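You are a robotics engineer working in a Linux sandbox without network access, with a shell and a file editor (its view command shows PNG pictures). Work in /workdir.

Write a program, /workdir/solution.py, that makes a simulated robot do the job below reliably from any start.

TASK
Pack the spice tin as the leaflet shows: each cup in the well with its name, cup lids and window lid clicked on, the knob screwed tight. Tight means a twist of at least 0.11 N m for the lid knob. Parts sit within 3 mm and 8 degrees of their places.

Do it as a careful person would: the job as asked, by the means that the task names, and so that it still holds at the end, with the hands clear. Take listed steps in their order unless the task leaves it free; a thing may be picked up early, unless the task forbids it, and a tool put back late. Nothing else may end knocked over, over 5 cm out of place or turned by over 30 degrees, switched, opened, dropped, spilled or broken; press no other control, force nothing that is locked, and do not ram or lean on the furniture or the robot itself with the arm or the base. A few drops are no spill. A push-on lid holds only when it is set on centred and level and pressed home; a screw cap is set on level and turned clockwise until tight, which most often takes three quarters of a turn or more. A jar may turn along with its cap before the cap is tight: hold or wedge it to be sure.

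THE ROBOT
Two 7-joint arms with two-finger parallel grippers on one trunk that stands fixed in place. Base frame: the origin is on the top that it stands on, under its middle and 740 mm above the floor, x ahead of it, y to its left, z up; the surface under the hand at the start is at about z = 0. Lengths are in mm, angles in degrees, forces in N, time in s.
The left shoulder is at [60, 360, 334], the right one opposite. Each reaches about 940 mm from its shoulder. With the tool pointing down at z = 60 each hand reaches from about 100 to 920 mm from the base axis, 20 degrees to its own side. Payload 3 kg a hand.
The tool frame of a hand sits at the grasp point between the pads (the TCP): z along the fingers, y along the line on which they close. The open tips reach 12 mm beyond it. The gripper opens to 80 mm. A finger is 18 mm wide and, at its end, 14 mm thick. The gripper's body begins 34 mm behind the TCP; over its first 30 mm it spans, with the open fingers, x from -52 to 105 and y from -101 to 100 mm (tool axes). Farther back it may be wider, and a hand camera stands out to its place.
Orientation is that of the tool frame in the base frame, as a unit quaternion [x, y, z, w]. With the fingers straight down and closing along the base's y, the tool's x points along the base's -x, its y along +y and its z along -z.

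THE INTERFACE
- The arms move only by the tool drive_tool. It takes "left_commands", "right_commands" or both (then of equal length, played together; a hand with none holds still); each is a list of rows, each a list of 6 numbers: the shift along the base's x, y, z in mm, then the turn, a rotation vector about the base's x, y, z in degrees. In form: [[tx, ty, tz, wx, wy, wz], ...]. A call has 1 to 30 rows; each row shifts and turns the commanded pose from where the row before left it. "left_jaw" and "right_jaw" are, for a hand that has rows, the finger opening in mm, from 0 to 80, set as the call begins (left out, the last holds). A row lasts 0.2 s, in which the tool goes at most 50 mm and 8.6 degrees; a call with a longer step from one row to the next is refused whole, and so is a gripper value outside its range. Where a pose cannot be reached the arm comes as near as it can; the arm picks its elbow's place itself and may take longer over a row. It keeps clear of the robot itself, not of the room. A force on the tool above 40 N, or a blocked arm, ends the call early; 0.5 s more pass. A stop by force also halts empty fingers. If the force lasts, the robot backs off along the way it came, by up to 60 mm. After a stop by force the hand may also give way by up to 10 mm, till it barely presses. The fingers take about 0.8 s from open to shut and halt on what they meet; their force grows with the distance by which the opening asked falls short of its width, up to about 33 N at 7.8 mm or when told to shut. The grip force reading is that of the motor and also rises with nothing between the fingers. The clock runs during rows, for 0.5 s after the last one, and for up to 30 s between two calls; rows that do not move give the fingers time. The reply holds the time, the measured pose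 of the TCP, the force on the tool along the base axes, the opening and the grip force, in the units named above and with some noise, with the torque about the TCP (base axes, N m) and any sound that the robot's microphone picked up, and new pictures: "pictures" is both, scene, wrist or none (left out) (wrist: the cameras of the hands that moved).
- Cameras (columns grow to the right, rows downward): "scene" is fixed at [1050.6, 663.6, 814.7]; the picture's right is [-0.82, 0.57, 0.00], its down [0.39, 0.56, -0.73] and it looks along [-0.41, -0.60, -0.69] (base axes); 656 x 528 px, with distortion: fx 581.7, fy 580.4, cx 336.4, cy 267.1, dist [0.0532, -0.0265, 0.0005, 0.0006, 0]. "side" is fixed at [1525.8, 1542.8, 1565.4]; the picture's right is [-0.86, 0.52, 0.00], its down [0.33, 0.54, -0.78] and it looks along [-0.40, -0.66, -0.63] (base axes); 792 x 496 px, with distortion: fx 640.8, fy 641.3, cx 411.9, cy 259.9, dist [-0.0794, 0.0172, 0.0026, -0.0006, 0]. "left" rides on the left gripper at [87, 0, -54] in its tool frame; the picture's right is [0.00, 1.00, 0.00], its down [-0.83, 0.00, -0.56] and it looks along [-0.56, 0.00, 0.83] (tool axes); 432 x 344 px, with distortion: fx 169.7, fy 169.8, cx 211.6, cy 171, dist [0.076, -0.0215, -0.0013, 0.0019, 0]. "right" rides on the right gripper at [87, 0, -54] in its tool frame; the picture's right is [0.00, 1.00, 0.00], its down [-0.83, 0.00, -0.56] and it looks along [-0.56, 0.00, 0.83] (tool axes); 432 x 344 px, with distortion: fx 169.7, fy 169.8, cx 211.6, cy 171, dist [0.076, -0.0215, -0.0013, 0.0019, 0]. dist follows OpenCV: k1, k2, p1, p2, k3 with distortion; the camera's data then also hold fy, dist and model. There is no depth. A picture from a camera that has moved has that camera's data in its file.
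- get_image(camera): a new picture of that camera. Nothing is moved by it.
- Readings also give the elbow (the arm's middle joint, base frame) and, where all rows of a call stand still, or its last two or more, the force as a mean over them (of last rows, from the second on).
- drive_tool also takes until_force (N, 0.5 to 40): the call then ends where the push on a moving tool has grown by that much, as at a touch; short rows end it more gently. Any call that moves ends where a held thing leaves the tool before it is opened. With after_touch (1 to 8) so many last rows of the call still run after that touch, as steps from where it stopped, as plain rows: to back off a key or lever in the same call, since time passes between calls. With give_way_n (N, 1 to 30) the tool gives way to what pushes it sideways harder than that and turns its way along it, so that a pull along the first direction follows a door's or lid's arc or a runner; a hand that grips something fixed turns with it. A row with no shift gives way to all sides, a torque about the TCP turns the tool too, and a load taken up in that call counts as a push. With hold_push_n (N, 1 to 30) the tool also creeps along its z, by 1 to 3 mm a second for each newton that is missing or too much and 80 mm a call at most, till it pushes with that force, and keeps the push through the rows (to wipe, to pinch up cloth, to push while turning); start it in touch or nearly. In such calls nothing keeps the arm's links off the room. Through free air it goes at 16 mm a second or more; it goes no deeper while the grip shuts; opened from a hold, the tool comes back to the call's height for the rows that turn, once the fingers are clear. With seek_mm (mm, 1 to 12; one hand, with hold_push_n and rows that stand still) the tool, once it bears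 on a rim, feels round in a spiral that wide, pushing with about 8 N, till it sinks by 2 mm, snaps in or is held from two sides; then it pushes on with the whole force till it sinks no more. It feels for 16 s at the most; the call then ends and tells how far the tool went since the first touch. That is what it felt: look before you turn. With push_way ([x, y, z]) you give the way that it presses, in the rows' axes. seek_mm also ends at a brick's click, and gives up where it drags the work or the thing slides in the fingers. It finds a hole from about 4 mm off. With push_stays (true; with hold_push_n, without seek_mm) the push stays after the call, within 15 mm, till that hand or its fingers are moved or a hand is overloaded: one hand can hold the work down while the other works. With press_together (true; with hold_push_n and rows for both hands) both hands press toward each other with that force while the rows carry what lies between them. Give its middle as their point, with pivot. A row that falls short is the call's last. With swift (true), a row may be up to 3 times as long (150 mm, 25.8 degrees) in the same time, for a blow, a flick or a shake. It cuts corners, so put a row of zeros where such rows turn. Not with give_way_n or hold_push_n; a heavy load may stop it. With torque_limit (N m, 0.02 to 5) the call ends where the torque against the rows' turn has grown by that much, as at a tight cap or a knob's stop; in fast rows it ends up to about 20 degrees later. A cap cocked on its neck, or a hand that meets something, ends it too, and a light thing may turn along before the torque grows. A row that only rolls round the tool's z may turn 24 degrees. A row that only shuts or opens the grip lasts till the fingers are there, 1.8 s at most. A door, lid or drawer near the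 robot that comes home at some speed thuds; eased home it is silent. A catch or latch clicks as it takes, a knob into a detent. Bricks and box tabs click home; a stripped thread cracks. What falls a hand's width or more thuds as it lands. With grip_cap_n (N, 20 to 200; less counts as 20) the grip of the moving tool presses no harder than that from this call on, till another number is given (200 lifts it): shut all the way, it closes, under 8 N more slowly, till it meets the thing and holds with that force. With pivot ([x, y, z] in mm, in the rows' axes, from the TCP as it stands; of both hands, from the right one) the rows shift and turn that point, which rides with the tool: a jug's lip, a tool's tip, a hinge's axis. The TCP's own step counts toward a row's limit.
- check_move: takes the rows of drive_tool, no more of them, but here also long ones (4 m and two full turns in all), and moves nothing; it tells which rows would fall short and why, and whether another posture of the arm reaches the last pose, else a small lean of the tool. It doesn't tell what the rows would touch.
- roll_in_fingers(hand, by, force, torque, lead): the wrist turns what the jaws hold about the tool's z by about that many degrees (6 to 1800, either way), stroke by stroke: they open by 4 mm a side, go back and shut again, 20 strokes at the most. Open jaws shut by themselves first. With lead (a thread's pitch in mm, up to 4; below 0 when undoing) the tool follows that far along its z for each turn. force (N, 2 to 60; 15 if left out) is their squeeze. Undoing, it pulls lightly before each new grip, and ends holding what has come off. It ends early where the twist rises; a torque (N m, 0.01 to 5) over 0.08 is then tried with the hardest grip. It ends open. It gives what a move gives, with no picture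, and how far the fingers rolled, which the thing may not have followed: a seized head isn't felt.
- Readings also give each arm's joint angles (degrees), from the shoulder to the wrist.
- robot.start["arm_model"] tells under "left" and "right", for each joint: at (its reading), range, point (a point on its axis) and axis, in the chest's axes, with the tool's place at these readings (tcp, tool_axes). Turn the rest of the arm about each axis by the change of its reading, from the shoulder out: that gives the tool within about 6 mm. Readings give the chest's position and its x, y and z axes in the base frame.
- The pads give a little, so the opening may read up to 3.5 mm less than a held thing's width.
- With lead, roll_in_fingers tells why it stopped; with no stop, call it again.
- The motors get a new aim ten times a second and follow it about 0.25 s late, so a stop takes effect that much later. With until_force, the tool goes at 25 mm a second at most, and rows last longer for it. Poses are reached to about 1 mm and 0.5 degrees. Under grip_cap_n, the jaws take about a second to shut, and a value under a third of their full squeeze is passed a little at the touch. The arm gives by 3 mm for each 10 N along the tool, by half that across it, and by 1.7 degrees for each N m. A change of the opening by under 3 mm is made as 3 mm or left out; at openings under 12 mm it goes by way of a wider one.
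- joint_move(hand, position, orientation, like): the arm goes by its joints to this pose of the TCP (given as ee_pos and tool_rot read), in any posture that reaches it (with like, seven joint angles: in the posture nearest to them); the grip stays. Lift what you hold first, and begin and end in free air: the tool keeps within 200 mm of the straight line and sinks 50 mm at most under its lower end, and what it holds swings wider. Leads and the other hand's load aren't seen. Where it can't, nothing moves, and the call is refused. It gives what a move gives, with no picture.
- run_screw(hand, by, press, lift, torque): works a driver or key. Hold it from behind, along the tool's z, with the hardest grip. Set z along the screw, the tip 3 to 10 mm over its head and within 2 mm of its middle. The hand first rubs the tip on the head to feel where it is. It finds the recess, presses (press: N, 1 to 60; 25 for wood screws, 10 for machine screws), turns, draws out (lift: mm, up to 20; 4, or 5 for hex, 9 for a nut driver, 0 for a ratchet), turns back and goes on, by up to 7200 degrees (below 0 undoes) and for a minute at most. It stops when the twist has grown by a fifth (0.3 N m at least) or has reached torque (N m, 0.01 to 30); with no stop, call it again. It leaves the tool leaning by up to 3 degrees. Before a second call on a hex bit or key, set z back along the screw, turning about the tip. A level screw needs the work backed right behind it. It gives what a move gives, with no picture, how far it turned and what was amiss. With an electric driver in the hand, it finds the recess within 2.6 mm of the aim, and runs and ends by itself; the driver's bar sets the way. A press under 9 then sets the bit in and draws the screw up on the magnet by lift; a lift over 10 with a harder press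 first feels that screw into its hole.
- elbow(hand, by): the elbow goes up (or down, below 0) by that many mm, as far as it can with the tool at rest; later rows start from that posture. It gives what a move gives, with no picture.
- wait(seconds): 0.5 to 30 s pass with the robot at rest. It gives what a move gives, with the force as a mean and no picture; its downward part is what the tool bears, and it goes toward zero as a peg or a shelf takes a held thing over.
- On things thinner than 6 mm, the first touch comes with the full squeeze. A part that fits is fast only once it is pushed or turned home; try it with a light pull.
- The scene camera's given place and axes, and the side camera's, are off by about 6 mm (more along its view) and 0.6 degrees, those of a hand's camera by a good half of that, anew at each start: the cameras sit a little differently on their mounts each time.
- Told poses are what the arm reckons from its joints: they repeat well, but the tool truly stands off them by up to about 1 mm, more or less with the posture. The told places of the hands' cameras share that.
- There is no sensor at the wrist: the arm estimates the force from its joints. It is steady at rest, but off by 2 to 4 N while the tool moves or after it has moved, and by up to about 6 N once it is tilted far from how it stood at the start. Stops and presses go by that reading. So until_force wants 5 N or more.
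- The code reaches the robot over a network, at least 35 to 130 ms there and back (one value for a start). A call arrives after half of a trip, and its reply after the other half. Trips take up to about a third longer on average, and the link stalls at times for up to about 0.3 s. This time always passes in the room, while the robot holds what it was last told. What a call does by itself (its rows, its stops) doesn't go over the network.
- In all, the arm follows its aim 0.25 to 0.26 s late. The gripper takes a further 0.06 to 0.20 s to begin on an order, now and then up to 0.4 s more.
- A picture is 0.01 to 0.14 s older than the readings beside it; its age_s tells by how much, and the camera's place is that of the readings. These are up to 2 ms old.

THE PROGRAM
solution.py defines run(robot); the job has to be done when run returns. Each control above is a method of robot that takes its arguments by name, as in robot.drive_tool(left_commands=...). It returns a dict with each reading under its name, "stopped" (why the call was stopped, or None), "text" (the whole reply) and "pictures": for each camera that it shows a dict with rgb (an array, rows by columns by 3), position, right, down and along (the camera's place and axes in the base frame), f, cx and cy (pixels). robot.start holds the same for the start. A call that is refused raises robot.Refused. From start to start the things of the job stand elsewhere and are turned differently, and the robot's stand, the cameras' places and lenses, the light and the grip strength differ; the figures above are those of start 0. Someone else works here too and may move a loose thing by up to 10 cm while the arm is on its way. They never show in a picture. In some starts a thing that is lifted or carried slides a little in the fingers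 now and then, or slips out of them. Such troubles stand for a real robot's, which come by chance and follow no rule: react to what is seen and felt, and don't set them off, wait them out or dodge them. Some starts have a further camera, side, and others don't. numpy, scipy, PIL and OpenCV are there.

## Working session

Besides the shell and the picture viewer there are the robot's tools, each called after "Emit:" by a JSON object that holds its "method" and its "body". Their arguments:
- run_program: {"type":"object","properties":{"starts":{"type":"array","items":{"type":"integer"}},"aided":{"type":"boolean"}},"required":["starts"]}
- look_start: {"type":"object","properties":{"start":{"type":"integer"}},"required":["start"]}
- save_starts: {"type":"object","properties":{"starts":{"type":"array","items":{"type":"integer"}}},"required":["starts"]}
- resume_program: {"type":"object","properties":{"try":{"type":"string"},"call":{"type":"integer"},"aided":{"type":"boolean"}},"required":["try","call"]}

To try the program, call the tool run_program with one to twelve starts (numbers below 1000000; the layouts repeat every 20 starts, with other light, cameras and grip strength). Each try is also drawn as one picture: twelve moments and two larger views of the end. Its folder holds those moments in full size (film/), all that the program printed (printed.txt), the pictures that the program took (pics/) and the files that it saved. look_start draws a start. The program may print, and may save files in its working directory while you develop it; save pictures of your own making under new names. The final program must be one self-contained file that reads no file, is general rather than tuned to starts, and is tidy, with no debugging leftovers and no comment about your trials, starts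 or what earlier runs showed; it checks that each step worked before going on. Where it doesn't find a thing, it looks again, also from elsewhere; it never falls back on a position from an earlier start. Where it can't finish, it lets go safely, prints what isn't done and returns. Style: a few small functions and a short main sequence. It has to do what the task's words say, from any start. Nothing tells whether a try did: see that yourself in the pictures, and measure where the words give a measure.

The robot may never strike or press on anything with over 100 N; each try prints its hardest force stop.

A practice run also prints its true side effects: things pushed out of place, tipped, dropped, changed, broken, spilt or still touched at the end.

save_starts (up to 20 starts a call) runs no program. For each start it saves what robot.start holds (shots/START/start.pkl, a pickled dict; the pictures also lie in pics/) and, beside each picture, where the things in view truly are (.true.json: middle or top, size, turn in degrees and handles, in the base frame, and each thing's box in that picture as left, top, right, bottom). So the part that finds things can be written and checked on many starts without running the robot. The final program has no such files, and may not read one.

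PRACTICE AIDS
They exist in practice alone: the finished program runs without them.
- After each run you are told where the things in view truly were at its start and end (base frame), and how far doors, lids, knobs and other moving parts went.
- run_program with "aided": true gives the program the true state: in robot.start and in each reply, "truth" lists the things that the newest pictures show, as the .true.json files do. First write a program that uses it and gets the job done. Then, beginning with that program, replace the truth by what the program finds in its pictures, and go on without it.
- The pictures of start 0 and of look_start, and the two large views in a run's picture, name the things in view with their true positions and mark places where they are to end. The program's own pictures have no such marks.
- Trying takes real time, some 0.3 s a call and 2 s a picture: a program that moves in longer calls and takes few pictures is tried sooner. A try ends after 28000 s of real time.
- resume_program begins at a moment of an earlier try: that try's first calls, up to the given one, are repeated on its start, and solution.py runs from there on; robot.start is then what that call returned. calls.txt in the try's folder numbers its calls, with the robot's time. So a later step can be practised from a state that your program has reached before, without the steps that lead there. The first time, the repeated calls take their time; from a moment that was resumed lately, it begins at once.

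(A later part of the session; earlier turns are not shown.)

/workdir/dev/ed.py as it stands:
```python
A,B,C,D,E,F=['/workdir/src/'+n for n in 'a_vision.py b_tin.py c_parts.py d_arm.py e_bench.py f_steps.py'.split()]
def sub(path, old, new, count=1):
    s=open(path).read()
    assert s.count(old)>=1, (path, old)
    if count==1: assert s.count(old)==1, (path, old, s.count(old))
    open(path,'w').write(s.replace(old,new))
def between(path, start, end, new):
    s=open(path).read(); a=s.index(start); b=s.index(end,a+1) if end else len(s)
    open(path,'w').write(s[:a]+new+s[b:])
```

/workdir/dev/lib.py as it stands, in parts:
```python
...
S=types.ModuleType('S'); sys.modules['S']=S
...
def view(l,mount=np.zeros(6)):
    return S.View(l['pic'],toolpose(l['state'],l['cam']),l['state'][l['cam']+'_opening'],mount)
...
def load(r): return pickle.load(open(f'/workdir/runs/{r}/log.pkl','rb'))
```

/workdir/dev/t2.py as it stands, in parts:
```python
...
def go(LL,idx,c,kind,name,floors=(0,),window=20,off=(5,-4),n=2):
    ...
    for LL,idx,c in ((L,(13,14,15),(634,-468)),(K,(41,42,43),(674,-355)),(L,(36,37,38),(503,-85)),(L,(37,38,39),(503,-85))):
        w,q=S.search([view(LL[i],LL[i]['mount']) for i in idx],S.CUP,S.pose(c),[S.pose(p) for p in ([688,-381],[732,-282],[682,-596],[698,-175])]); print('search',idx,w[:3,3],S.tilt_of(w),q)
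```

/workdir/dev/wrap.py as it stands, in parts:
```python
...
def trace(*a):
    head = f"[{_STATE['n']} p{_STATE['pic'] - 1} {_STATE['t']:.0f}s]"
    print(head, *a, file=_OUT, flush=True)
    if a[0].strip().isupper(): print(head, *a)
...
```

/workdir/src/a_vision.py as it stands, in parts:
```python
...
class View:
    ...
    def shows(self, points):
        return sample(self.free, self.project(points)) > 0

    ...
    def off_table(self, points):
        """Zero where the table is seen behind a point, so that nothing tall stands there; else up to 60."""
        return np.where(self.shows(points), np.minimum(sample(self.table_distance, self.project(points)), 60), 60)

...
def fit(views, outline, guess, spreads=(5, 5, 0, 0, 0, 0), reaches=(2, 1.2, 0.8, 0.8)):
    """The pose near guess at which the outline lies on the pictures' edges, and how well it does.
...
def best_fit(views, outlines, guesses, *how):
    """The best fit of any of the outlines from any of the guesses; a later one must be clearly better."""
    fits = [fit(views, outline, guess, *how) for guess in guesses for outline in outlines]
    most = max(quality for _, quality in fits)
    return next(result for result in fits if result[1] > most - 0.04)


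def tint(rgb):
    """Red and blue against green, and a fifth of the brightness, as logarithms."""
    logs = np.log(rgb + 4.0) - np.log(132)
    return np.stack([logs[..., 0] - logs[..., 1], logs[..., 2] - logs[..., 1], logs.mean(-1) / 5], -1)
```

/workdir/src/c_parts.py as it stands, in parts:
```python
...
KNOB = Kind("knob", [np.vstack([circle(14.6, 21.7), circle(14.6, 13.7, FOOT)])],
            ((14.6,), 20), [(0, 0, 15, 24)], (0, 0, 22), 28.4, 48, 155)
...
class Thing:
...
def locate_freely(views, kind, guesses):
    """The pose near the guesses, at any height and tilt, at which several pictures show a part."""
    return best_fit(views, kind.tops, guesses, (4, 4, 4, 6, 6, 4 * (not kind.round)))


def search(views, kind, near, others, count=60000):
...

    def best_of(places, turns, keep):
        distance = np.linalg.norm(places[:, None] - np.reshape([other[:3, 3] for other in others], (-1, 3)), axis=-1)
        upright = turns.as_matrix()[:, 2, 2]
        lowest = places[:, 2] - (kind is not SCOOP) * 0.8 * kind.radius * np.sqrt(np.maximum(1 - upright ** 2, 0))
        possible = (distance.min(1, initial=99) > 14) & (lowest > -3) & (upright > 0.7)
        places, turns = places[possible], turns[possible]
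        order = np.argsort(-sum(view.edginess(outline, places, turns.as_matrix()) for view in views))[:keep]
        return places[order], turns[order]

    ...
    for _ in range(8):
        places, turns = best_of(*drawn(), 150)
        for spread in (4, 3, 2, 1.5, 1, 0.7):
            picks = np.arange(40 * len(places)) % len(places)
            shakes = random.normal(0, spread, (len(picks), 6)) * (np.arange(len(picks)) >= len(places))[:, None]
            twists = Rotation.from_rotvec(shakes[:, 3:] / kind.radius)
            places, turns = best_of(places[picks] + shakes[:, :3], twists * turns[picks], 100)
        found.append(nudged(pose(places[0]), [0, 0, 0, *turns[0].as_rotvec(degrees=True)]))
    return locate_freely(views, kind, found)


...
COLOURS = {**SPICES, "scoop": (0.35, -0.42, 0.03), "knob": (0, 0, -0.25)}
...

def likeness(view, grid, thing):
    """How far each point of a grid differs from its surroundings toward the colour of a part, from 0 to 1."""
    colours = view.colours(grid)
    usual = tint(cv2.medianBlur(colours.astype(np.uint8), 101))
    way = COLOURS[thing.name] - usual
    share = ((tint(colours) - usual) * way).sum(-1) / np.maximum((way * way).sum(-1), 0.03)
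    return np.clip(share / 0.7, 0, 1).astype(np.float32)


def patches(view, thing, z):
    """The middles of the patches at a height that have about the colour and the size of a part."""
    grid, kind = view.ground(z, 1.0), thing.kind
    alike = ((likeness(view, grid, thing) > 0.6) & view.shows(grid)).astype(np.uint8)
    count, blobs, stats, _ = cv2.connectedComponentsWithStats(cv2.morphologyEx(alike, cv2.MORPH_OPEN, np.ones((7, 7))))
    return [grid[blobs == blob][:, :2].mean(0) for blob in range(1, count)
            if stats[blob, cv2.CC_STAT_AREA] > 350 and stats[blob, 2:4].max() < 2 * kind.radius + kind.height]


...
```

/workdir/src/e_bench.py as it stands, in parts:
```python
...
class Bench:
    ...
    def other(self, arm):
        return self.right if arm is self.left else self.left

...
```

```bash
cd /workdir/dev && cat > t.py <<'E'
from ed import *
between(C,'def likeness(','def patches','''def likeness(view, grid, thing):
    """How far each point of a grid differs from the usual colour there toward that of a part, from 0 to 1."""
    colours, shown = tint(view.colours(grid)), view.shows(grid)
    table = view.off_table(grid) == 0
    usual = np.median(colours[table if table.sum() > shown.sum() / 2 else shown], 0)
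    way = COLOURS[thing.name] - usual
    return np.clip((colours - usual) @ way / max(way @ way, 0.03) / 0.7, 0, 1).astype(np.float32)


''')
sub(A,'''    fits = [fit(views, outline, guess, *how) for guess in guesses for outline in outlines]
    most''','''    return first_of_the_best([fit(views, outline, guess, *how) for guess in guesses for outline in outlines])


def first_of_the_best(fits):
    most''')
sub(C,'''    def best_of(places, turns, keep):
        distance = np.linalg.norm(places[:, None] - np.reshape([other[:3, 3] for other in others], (-1, 3)), axis=-1)
''','''    def vacant(places):
        taken = np.reshape([other[:3, 3] for other in others], (-1, 3))
        return np.linalg.norm(places[..., None, :] - taken, axis=-1).min(-1, initial=99) > 14

    def best_of(places, turns, keep):
''')
sub(C,'(distance.min(1, initial=99) > 14) &','vacant(places) &')
sub(C,'''    return locate_freely(views, kind, found)
''','''    fits = [locate_freely(views, kind, [guess]) for guess in found]
    return first_of_the_best([(where, quality * vacant(where[:3, 3])) for where, quality in fits])
''')
E
python3 t.py; cd ..; sed -i 's/for p in (\[688,-381\],\[732,-282\],\[682,-596\],\[698,-175\])/for p in ([688,-381],[732,-282],[682,-596],[698,-175])/' dev/t2.py; python3 dev/t2.py | cut -c1-260; cat > dev/t3.py <<'E'
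from t2 import *
import re
for r in ('031','032','033','036','037','038','039'):
    L=load(r+'_start44')
    for line in open(f'runs/{r}_start44/trace.txt'):
        m=re.match(r'\[\d+ p(\d+) \d+s\] KNOB \[(.*?)\] \(array\(\[(.*?)\]\), array\(\[(.*?)\]\)\) ([\d.]+)',line)
        if not m: continue
        p=int(m[1]); spot=np.array(m[2].split(),float); 
        print('   old',np.array(m[3].split(','),float)+12*np.array(m[4].split(','),float),m[4],m[5], 'patch', [q.round().tolist() for q in S.patches(view(L[p-3],L[p-3]['mount']),S.Thing(S.KNOB,'knob',None),spot[2]+12) if np.linalg.norm(q-spot[:2])<25])
        go(L,(p-2,p-1,p),spot,S.KNOB,'knob',(spot[2],),20,(0,0))
E
python3 dev/t3.py | cut -c1-200
```

```text
mustard (13, 14, 15, 16) (634, -468, 26) 0.6:   [ 633. -468.   26.] [-1.  0.  0.] -90 0.44 |  [ 635. -467.   26.] [ 1. -0.  0.] 90 0.32 |
mustard (17, 18, 19) (634, -468, 26) 0.4:   [ 633. -468.   26.] [-1.  0.  0.] -90 0.47 |  [ 635. -468.   26.] [ 1. -0.  0.] 90 0.35 |
mustard (22, 23, 24, 25) (675, -487, 26) 0.6:   [ 674. -486.   26.] [-1.  0.  0.] -90 0.43 |  [ 675. -486.   26.] [ 1. -0.  0.] 90 0.37 |
mustard (26, 27, 28) (675, -487, 26) 0.4:   [ 674. -487.   26.] [-1.  0.  0.] -90 0.53 |  [ 676. -487.   26.] [ 1. -0.  0.] 90 0.4 |
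mustard (22, 24, 25) (675, -487, 26) 0.4:   [ 673. -486.   26.] [-1.  0.  0.] -90 0.39 |  [ 675. -486.   26.] [ 1. -0.  0.] 90 0.35 |
turmeric (41, 42, 43, 44) (674, -355, 26) 0.6:   [ 672. -354.   26.] [-1.  0.  0.] -90 0.44 |  [ 677. -353.   26.] [1.  0.1 0. ] 96 0.3 |
turmeric (45, 46, 47) (674, -355, 26) 0.5:   [ 673. -353.   26.] [-1.  -0.1  0. ] -84 0.58 |  [ 675. -353.   26.] [1.  0.1 0. ] 96 0.5 |
rock salt (51, 52, 53, 54) (425, -519, 18) 0.6:   [ 424. -519.   18.] [0. 0. 1.] 0 0.79 |  [ 425. -519.   18.] [ 0. -0. -1.] 0 0.5 |
salt (47, 48, 49) (701, -183, 31) 0.4:   [ 701. -182.   30.] [-0.4  0.8  0.4] -156 0.61 |  [ 701. -180.   26.] [ 0.3 -1.   0. ] 18 0.25 |
salt (43, 44, 45, 46) (701, -183, 31) 0.6:   [ 700. -182.   30.] [-0.4  0.8  0.4] -156 0.63 |  [ 704. -189.   26.] [-0.3  1.   0. ] -162 0.24 |
cumin (36, 37, 38, 39) (503, -85, 30) 4.4:   [506. -84.  34.] [0.7 0.5 0.4] 126 0.19 |  [493. -93.  30.] [0.7 0.7 0. ] 132 0.17 |  [538. -63.  70.] [-0.6  0.8  0. ] -144 0.13 |
mint (36, 37, 38, 39) (503, -85, 30) 4.3:   [502. -88.  30.] [-0.7 -0.7  0. ] -48 0.26 |  [515. -79.  34.] [0.7 0.5 0.4] 126 0.13 |  [ 453. -107.   34.] [-0.8 -0.5  0.4] -60 0.12 |
scoop (104, 105) (708, -211, 9) 0.6:   [ 707. -211.    9.] [-1.   0.1 -0. ] 84 0.82 |  [ 708. -210.    9.] [ 1.  -0.1 -0. ] -96 0.72 |  [ 708. -211.    9.] [ 1.  -0.1  0. ] 84 0.7 |
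scoop (32, 33, 34, 35) (630, 345, 7) 1.3:   [630. 345.   6.] [0. 0. 1.] 72 0.73 |  [630. 344.   6.] [ 0. -0. -1.] 72 0.59 |  [631. 344.   6.] [-0.  0. -1.] -114 0.49 |
scoop (36, 37, 38) (630, 345, 7) 1.0:   [630. 344.   6.] [0. 0. 1.] 72 0.65 |  [630. 344.   6.] [ 0. -0. -1.] 72 0.53 |  [630. 344.   9.] [ 0.9 -0.4  0. ] 66 0.5 |
mustard 12 [[682.0, -598.0], [579.0, -519.0], [646.0, -472.0], [618.0, -468.0], [668.0, -399.0], [650.0, -289.0], [679.0, -203.0]]
mustard 21 [[681.0, -597.0], [579.0, -519.0], [684.0, -493.0], [669.0, -404.0], [652.0, -291.0]]
turmeric 40 [[675.0, -573.0], [686.0, -354.0]]
salt 43 [[624.0, -310.0], [631.0, -210.0]]
salt 44 [[661.0, -263.0], [703.0, -179.0], [654.0, 15.0], [399.0, 45.0]]
salt 45 [[477.0, -478.0], [565.0, -371.0], [563.0, -311.0], [664.0, -258.0], [696.0, -184.0], [657.0, 18.0]]
salt 46 [[471.0, -478.0], [725.0, -467.0], [470.0, -373.0], [561.0, -370.0], [468.0, -309.0], [559.0, -304.0], [659.0, -255.0], [704.0, -190.0], [487.0, -200.0], [549.0, -164.0], [497.0, -159.0], [523.0, -150.0]]
scoop 104 [[709.0, -212.0], [539.0, -55.0], [595.0, 1.0]]
search (13, 14, 15) [ 634.24 -466.45    1.69] 3.675160838524551 0.33769063180827885
search (41, 42, 43) [ 676.06 -353.1     3.57] 4.771191115194216 0.32456140350877194
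search (36, 37, 38) [555.51 -93.03  80.51] 27.874712760654383 0.47863247863247865
search (37, 38, 39) [ 502.86 -156.44   -2.99] 8.485892408295435 0.4334763948497854
   old [ 641.6 -306.7    9.7]  0.,  0., -1. 0.58 patch [[634.0, -311.0]]
knob (13, 14, 15) [ 634.1 -311.2    0. ] 0.3:   [ 641. -306.   10.] [ 0. -0. -1.] 0 0.68 |  [ 640. -307.   13.] [-0.1 -0.9  0.4] -6 0.41 |
   old [ 637.  -324.5   14.6] -0.5, -0.9,  0.  0.66 patch [[635.0, -327.0]]
knob (17, 18, 19) [ 634.  -326.8    0. ] 0.3:   [ 637. -325.   15.] [-0.5 -0.9  0. ] -30 0.7 |  [ 637. -327.   15.] [-0.4  0.9  0. ] -156 0.45 |
   old [ 626.9 -300.9   12. ] 0., 0., 1. 0.8 patch [[623.0, -303.0]]
knob (21, 22, 23) [ 622.4 -303.9    0. ] 0.3:   [ 627. -301.   12.] [0. 0. 1.] 0 0.81 |  [ 630. -299.   13.] [-0.8 -0.5  0.4] -60 0.46 |
   old [ 663.3 -324.6    9.7]  0.,  0., -1. 0.63 patch [[658.0, -326.0]]
knob (27, 28, 29) [ 658.3 -326.1    0. ] 0.3:   [ 663. -324.   10.] [ 0. -0. -1.] 0 0.72 |  [ 662. -325.   13.] [-0.1 -0.9  0.4] -6 0.4 |
   old [ 631.2 -300.5   14.6] -0.5, -0.9,  0.  0.65 patch [[629.0, -302.0]]
knob (31, 32, 33) [ 628.7 -302.3    0. ] 0.3:   [ 631. -300.   15.] [-0.5 -0.9  0. ] -30 0.69 |  [ 632. -302.   15.] [-0.4  0.9  0. ] -156 0.46 |
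   old [ 621.9 -284.8   12. ] 0., 0., 1. 0.79 patch [[619.0, -287.0]]
knob (35, 36, 37) [ 616.9 -288.3    0. ] 0.3:   [ 622. -285.   12.] [0. 0. 1.] 0 0.8 |  [ 625. -282.   13.] [-0.7 -0.5  0.4] -54 0.45 |
   old [537.9 -64.4  98.7] 0., 0., 1. 0.51 patch []
knob (14, 15, 16) [539.4 -63.4  86.7] 0.3:   [538. -64.  99.] [0. 0. 1.] 0 0.69 |  [542. -64.  99.] [-0.9 -0.1  0.4] -84 0.42 |
   old [681.3  53.5  12. ] 0., 0., 1. 0.78 patch [[672.0, 49.0]]
knob (18, 19, 20) [678.3  53.    0. ] 0.3:   [681.  53.  12.] [0. 0. 1.] 0 0.79 |  [678.  56.  13.] [ 0.6 -0.7  0.4] 42 0.5 |
   old [ 465.  -155.    96.4]  0.,  0., -1. 0.55 patch []
knob (24, 25, 26) [ 462.  -154.5   86.7] 0.3:   [ 465. -156.   96.] [ 0. -0. -1.] 0 0.59 |  [ 467. -154.   99.] [ 0.3 -0.9  0.4] 18 0.31 |
   old [ 495.1 -318.2   14.6] 0.9, 0.5, 0.  0.56 patch [[495.0, -318.0]]
knob (28, 29, 30) [ 494.4 -318.7    0. ] 0.3:   [ 494. -319.   15.] [0.9 0.5 0. ] 120 0.65 |  [ 496. -316.   13.] [ 0.  -0.9  0.4] 0 0.48 |
   old [ 494.8 -318.4   14.6] 0.9, 0.5, 0.  0.56 patch [[495.0, -318.0]]
knob (32, 33, 34) [ 494.6 -318.4    0. ] 0.3:   [ 495. -318.   15.] [0.9 0.5 0. ] 120 0.65 |  [ 496. -316.   13.] [ 0.  -0.9  0.4] 0 0.48 |
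   old [ 495.2 -318.4   14.6] 0.9, 0.5, 0.  0.55 patch [[495.0, -318.0]]
knob (36, 37, 38) [ 495.  -318.4    0. ] 0.3:   [ 495. -318.   15.] [0.9 0.5 0. ] 120 0.64 |  [ 496. -316.   13.] [ 0.  -0.9  0.4] 0 0.48 |
   old [ 495.  -318.5   14.6] 0.9, 0.5, 0.  0.56 patch [[496.0, -318.0]]
knob (40, 41, 42) [ 494.9 -318.5    0. ] 0.3:   [ 495. -318.   15.] [0.9 0.5 0. ] 120 0.65 |  [ 496. -316.   13.] [ 0.  -0.9  0.4] 0 0.48 |
   old [ 495.  -318.4   14.6] 0.9, 0.5, 0.  0.56 patch [[496.0, -318.0]]
knob (44, 45, 46) [ 495.3 -318.4    0. ] 0.3:   [ 494. -318.   15.] [0.9 0.5 0. ] 120 0.65 |  [ 496. -316.   13.] [ 0.  -0.9  0.4] 0 0.48 |
   old [ 479.2 -135.1   99.3] 0.5, 0.8, 0.4 0.74 patch []
knob (13, 14, 15) [ 480.1 -135.6   86.7] 0.3:   [ 479. -136.   99.] [0.5 0.8 0.4] 150 0.73 |  [ 480. -135.  101.] [0.4 0.9 0. ] 156 0.43 |
   old [ 488.1 -109.1   96.4]  0.,  0., -1. 0.45 patch []
knob (13, 14, 15) [ 480.6 -115.6   86.7] 0.3:   [ 489. -109.   96.] [ 0. -0. -1.] 0 0.51 |  [ 489. -109.   99.] [ 0.4 -0.8  0.4] 24 0.33 |
   old [ 649.2 -253.4   14.6] 0.7, 0.7, 0.  0.6 patch [[650.0, -254.0]]
knob (17, 18, 19) [ 648.7 -253.9    0. ] 0.3:   [ 650. -254.   15.] [0.7 0.7 0. ] 132 0.68 |  [ 651. -252.   15.] [ 0.1 -1.   0. ] 6 0.47 |
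   old [ 658.1 -250.3   12. ] 0., 0., 1. 0.76 patch [[653.0, -254.0]]
knob (21, 22, 23) [ 653.1 -253.8    0. ] 0.3:   [ 658. -251.   12.] [0. 0. 1.] 0 0.81 |  [ 661. -248.   13.] [-0.7 -0.6  0.4] -48 0.45 |
   old [606.1 -50.1  14.6]  0.2, -1. ,  0.  0.12 patch []
knob (27, 28, 29) [626.6 -67.2   0. ] 0.3:   [613. -79.  13.] [-0.1 -0.9  0.4] -6 0.12 |  [609. -69.  13.] [0.9 0.2 0.4] 102 0.11 |
   old [541.4 -66.3  96.4]  0.,  0., -1. 0.55 patch []
knob (30, 31, 32) [541.9 -76.3  86.7] 0.3:   [542. -66.  96.] [ 0. -0. -1.] 0 0.58 |  [542. -66.  99.] [ 0.3 -0.9  0.4] 18 0.34 |
   old [684.7  70.   14.6] 0.5, 0.9, 0.  0.62 patch [[681.0, 68.0]]
knob (34, 35, 36) [683.7  70.3   0. ] 0.3:   [685.  69.  15.] [0.5 0.9 0. ] 150 0.71 |  [685.  71.  15.] [ 0.4 -0.9  0. ] 24 0.51 |
   old [675.4  77.5  12. ] 0., 0., 1. 0.82 patch [[670.0, 74.0]]
knob (38, 39, 40) [670.9  74.5   0. ] 0.3:   [676.  78.  12.] [0. 0. 1.] 0 0.82 |  [673.  74.  13.] [0.7 0.6 0.4] 132 0.51 |
   old [489.9 -83.5 101.3]  0.4, -0.9,  0.  0.2 patch []
knob (44, 45, 46) [494.8 -97.5  86.7] 0.3:   [479. -84.  99.] [0. 0. 1.] 0 0.22 |  [475. -86.  99.] [0.9 0.2 0.4] 102 0.22 |
   old [488.7 -84.3 114.7] 0., 0., 1. 0.61 patch []
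knob (47, 48, 49) [488.2 -89.8 102.7] 0.3:   [489. -84. 115.] [0. 0. 1.] 0 0.58 |  [483. -85. 115.] [0.9 0.2 0.4] 102 0.4 |
   old [ 543.7 -314.8    9.7]  0.,  0., -1. 0.6 patch [[542.0, -316.0]]
knob (13, 14, 15) [ 542.2 -316.8    0. ] 0.3:   [ 543. -315.   10.] [ 0. -0. -1.] 0 0.72 |  [ 543. -315.   13.] [-0.1 -0.9  0.4] -6 0.42 |
   old [ 527.3 -335.7   14.6] -0.9, -0.5,  0.  0.69 patch [[525.0, -337.0]]
knob (17, 18, 19) [ 524.  -337.7    0. ] 0.3:   [ 527. -336.   15.] [-0.9 -0.5  0. ] -60 0.74 |  [ 525. -336.   15.] [ 0.9 -0.4  0. ] 66 0.55 |
   old [ 526.2 -323.4   12. ] 0., 0., 1. 0.79 patch [[524.0, -325.0]]
knob (21, 22, 23) [ 521.7 -326.4    0. ] 0.3:   [ 527. -323.   12.] [0. 0. 1.] 0 0.8 |  [ 525. -319.   13.] [ 0.3 -0.9  0.4] 18 0.44 |
   old [ 517.4 -514.8    9.7]  0.,  0., -1. 0.63 patch [[514.0, -517.0]]
knob (27, 28, 29) [ 513.9 -516.8    0. ] 0.3:   [ 517. -515.   10.] [ 0. -0. -1.] 0 0.75 |  [ 516. -516.   13.] [ 0.7 -0.6  0.4] 48 0.4 |
   old [ 484.6 -325.4   14.6] -1.,  0.,  0. 0.72 patch [[483.0, -326.0]]
knob (31, 32, 33) [ 482.1 -326.4    0. ] 0.3:   [ 485. -325.   15.] [-1.  -0.1  0. ] -84 0.77 |  [ 482. -324.   15.] [ 0.6 -0.8  0. ] 36 0.58 |
   old [ 482.7 -326.2   12.6] -0.9, -0.1,  0.4 0.74 patch [[480.0, -327.0]]
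knob (35, 36, 37) [ 478.8 -327.3    0. ] 0.3:   [ 483. -326.   13.] [-0.9 -0.1  0.4] -84 0.77 |  [ 480. -325.   13.] [ 0.3 -0.9  0.4] 18 0.47 |
   old [ 514.5 -518.5    9.7]  0.,  0., -1. 0.64 patch [[512.0, -520.0]]
knob (13, 14, 15) [ 511. -520.    0.] 0.3:   [ 515. -518.   10.] [ 0. -0. -1.] 0 0.76 |  [ 513. -520.   13.] [-0.7  0.6  0.4] -132 0.4 |
   old [ 572.9 -336.6   14.6] 0.9, 0.5, 0.  0.56 patch [[573.0, -337.0]]
knob (17, 18, 19) [ 572.2 -337.6    0. ] 0.3:   [ 572. -337.   15.] [0.9 0.5 0. ] 120 0.64 |  [ 573. -335.   13.] [ 0.1 -0.9  0.4] 6 0.47 |
   old [ 574.  -333.5   12. ] 0., 0., 1. 0.79 patch [[573.0, -336.0]]
knob (21, 22, 23) [ 571.  -336.5    0. ] 0.3:   [ 574. -334.   12.] [0. 0. 1.] 0 0.82 |  [ 573. -330.   13.] [ 0.2 -0.9  0.4] 12 0.45 |
   old [ 735.  -107.2   12.6] -0.9, -0.2,  0.4 0.69 patch [[731.0, -109.0]]
knob (27, 28, 29) [ 731.3 -109.     0. ] 0.3:   [ 735. -107.   13.] [-0.9 -0.2  0.4] -78 0.75 |  [ 734. -108.   15.] [-1.  -0.1  0. ] -84 0.45 |
   old [ 685.7 -224.9   12. ] 0., 0., 1. 0.77 patch [[676.0, -228.0]]
knob (31, 32, 33) [ 678.7 -227.9    0. ] 0.3:   [ 686. -225.   12.] [0. 0. 1.] 0 0.8 |  [ 684. -222.   13.] [ 0.5 -0.8  0.4] 30 0.45 |
   old [ 407.4 -340.5   12.6] 0.7, 0.6, 0.4 0.71 patch [[406.0, -340.0]]
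knob (37, 38, 39) [ 405.5 -340.7    0. ] 0.3:   [ 408. -341.   13.] [0.7 0.6 0.4] 132 0.76 |  [ 406. -340.   15.] [ 0.3 -1.   0. ] 18 0.41 |
   old [ 557.1 -331.3   12. ] 0., 0., 1. 0.79 patch [[556.0, -333.0]]
knob (41, 42, 43) [ 554.1 -334.3    0. ] 0.3:   [ 557. -331.   12.] [0. 0. 1.] 0 0.83 |  [ 560. -329.   13.] [-0.7 -0.5  0.4] -54 0.45 |
   old [ 393.5 -350.6   12.6] 0.9, 0. , 0.4 0.69 patch [[392.0, -354.0]]
knob (47, 48, 49) [ 392.  -353.1    0. ] 0.3:   [ 394. -351.   13.] [ 0.9 -0.   0.4] 90 0.73 |  [ 396. -352.   15.] [-0.6  0.8  0. ] -144 0.42 |
   old [ 560.8 -326.8   12. ] 0., 0., 1. 0.78 patch [[559.0, -328.0]]
knob (51, 52, 53) [ 557.3 -329.3    0. ] 0.3:   [ 560. -326.   12.] [0. 0. 1.] 0 0.79 |  [ 564. -324.   13.] [-0.7 -0.5  0.4] -54 0.45 |
   old [481.6 -86.7  98.7] 0., 0., 1. 0.18 patch []
knob (59, 60, 61) [473.1 -89.2  86.7] 0.3:   [477. -87.  99.] [0.9 0.2 0.4] 102 0.24 |  [482. -86.  99.] [0. 0. 1.] 0 0.24 |
   old [488.6 -84.4 114.7] 0., 0., 1. 0.62 patch [[485.0, -88.0]]
knob (62, 63, 64) [484.1 -86.4 102.7] 0.3:   [489. -84. 115.] [0. 0. 1.] 0 0.6 |  [484. -84. 115.] [0.9 0.1 0.4] 96 0.41 |
```

```bash
cd /workdir && wc -l src/*.py && ls && ls dev && cat build.sh
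```

```text
  363 src/a_vision.py
   94 src/b_tin.py
  286 src/c_parts.py
  171 src/d_arm.py
  206 src/e_bench.py
  602 src/f_steps.py
 1722 total
__pycache__
build.sh
dev
pics
runs
shots
solution.py
src
start0
v
ba0.py
ba1.py
base.py
cam.py
crop.py
ed.py
geo.py
hold.py
inject.py
k.py
knobtest.py
leantest.py
lib.py
m1.png
m2.png
mkresume.py
mont.py
probe.py
src_ctx5_b
state44.py
state46.py
t.py
t2.py
t3.py
t4.py
t5.py
tipdata.py
wrap.py
#!/bin/sh
# dev build: ./build.sh ; final build: ./build.sh final
cd /workdir
if [ "$1" = final ]; then cat src/*.py | grep -v '#DBG' > solution.py; else cat src/*.py dev/wrap.py > solution.py; fi
python3 -m py_compile solution.py && wc -l solution.py
```

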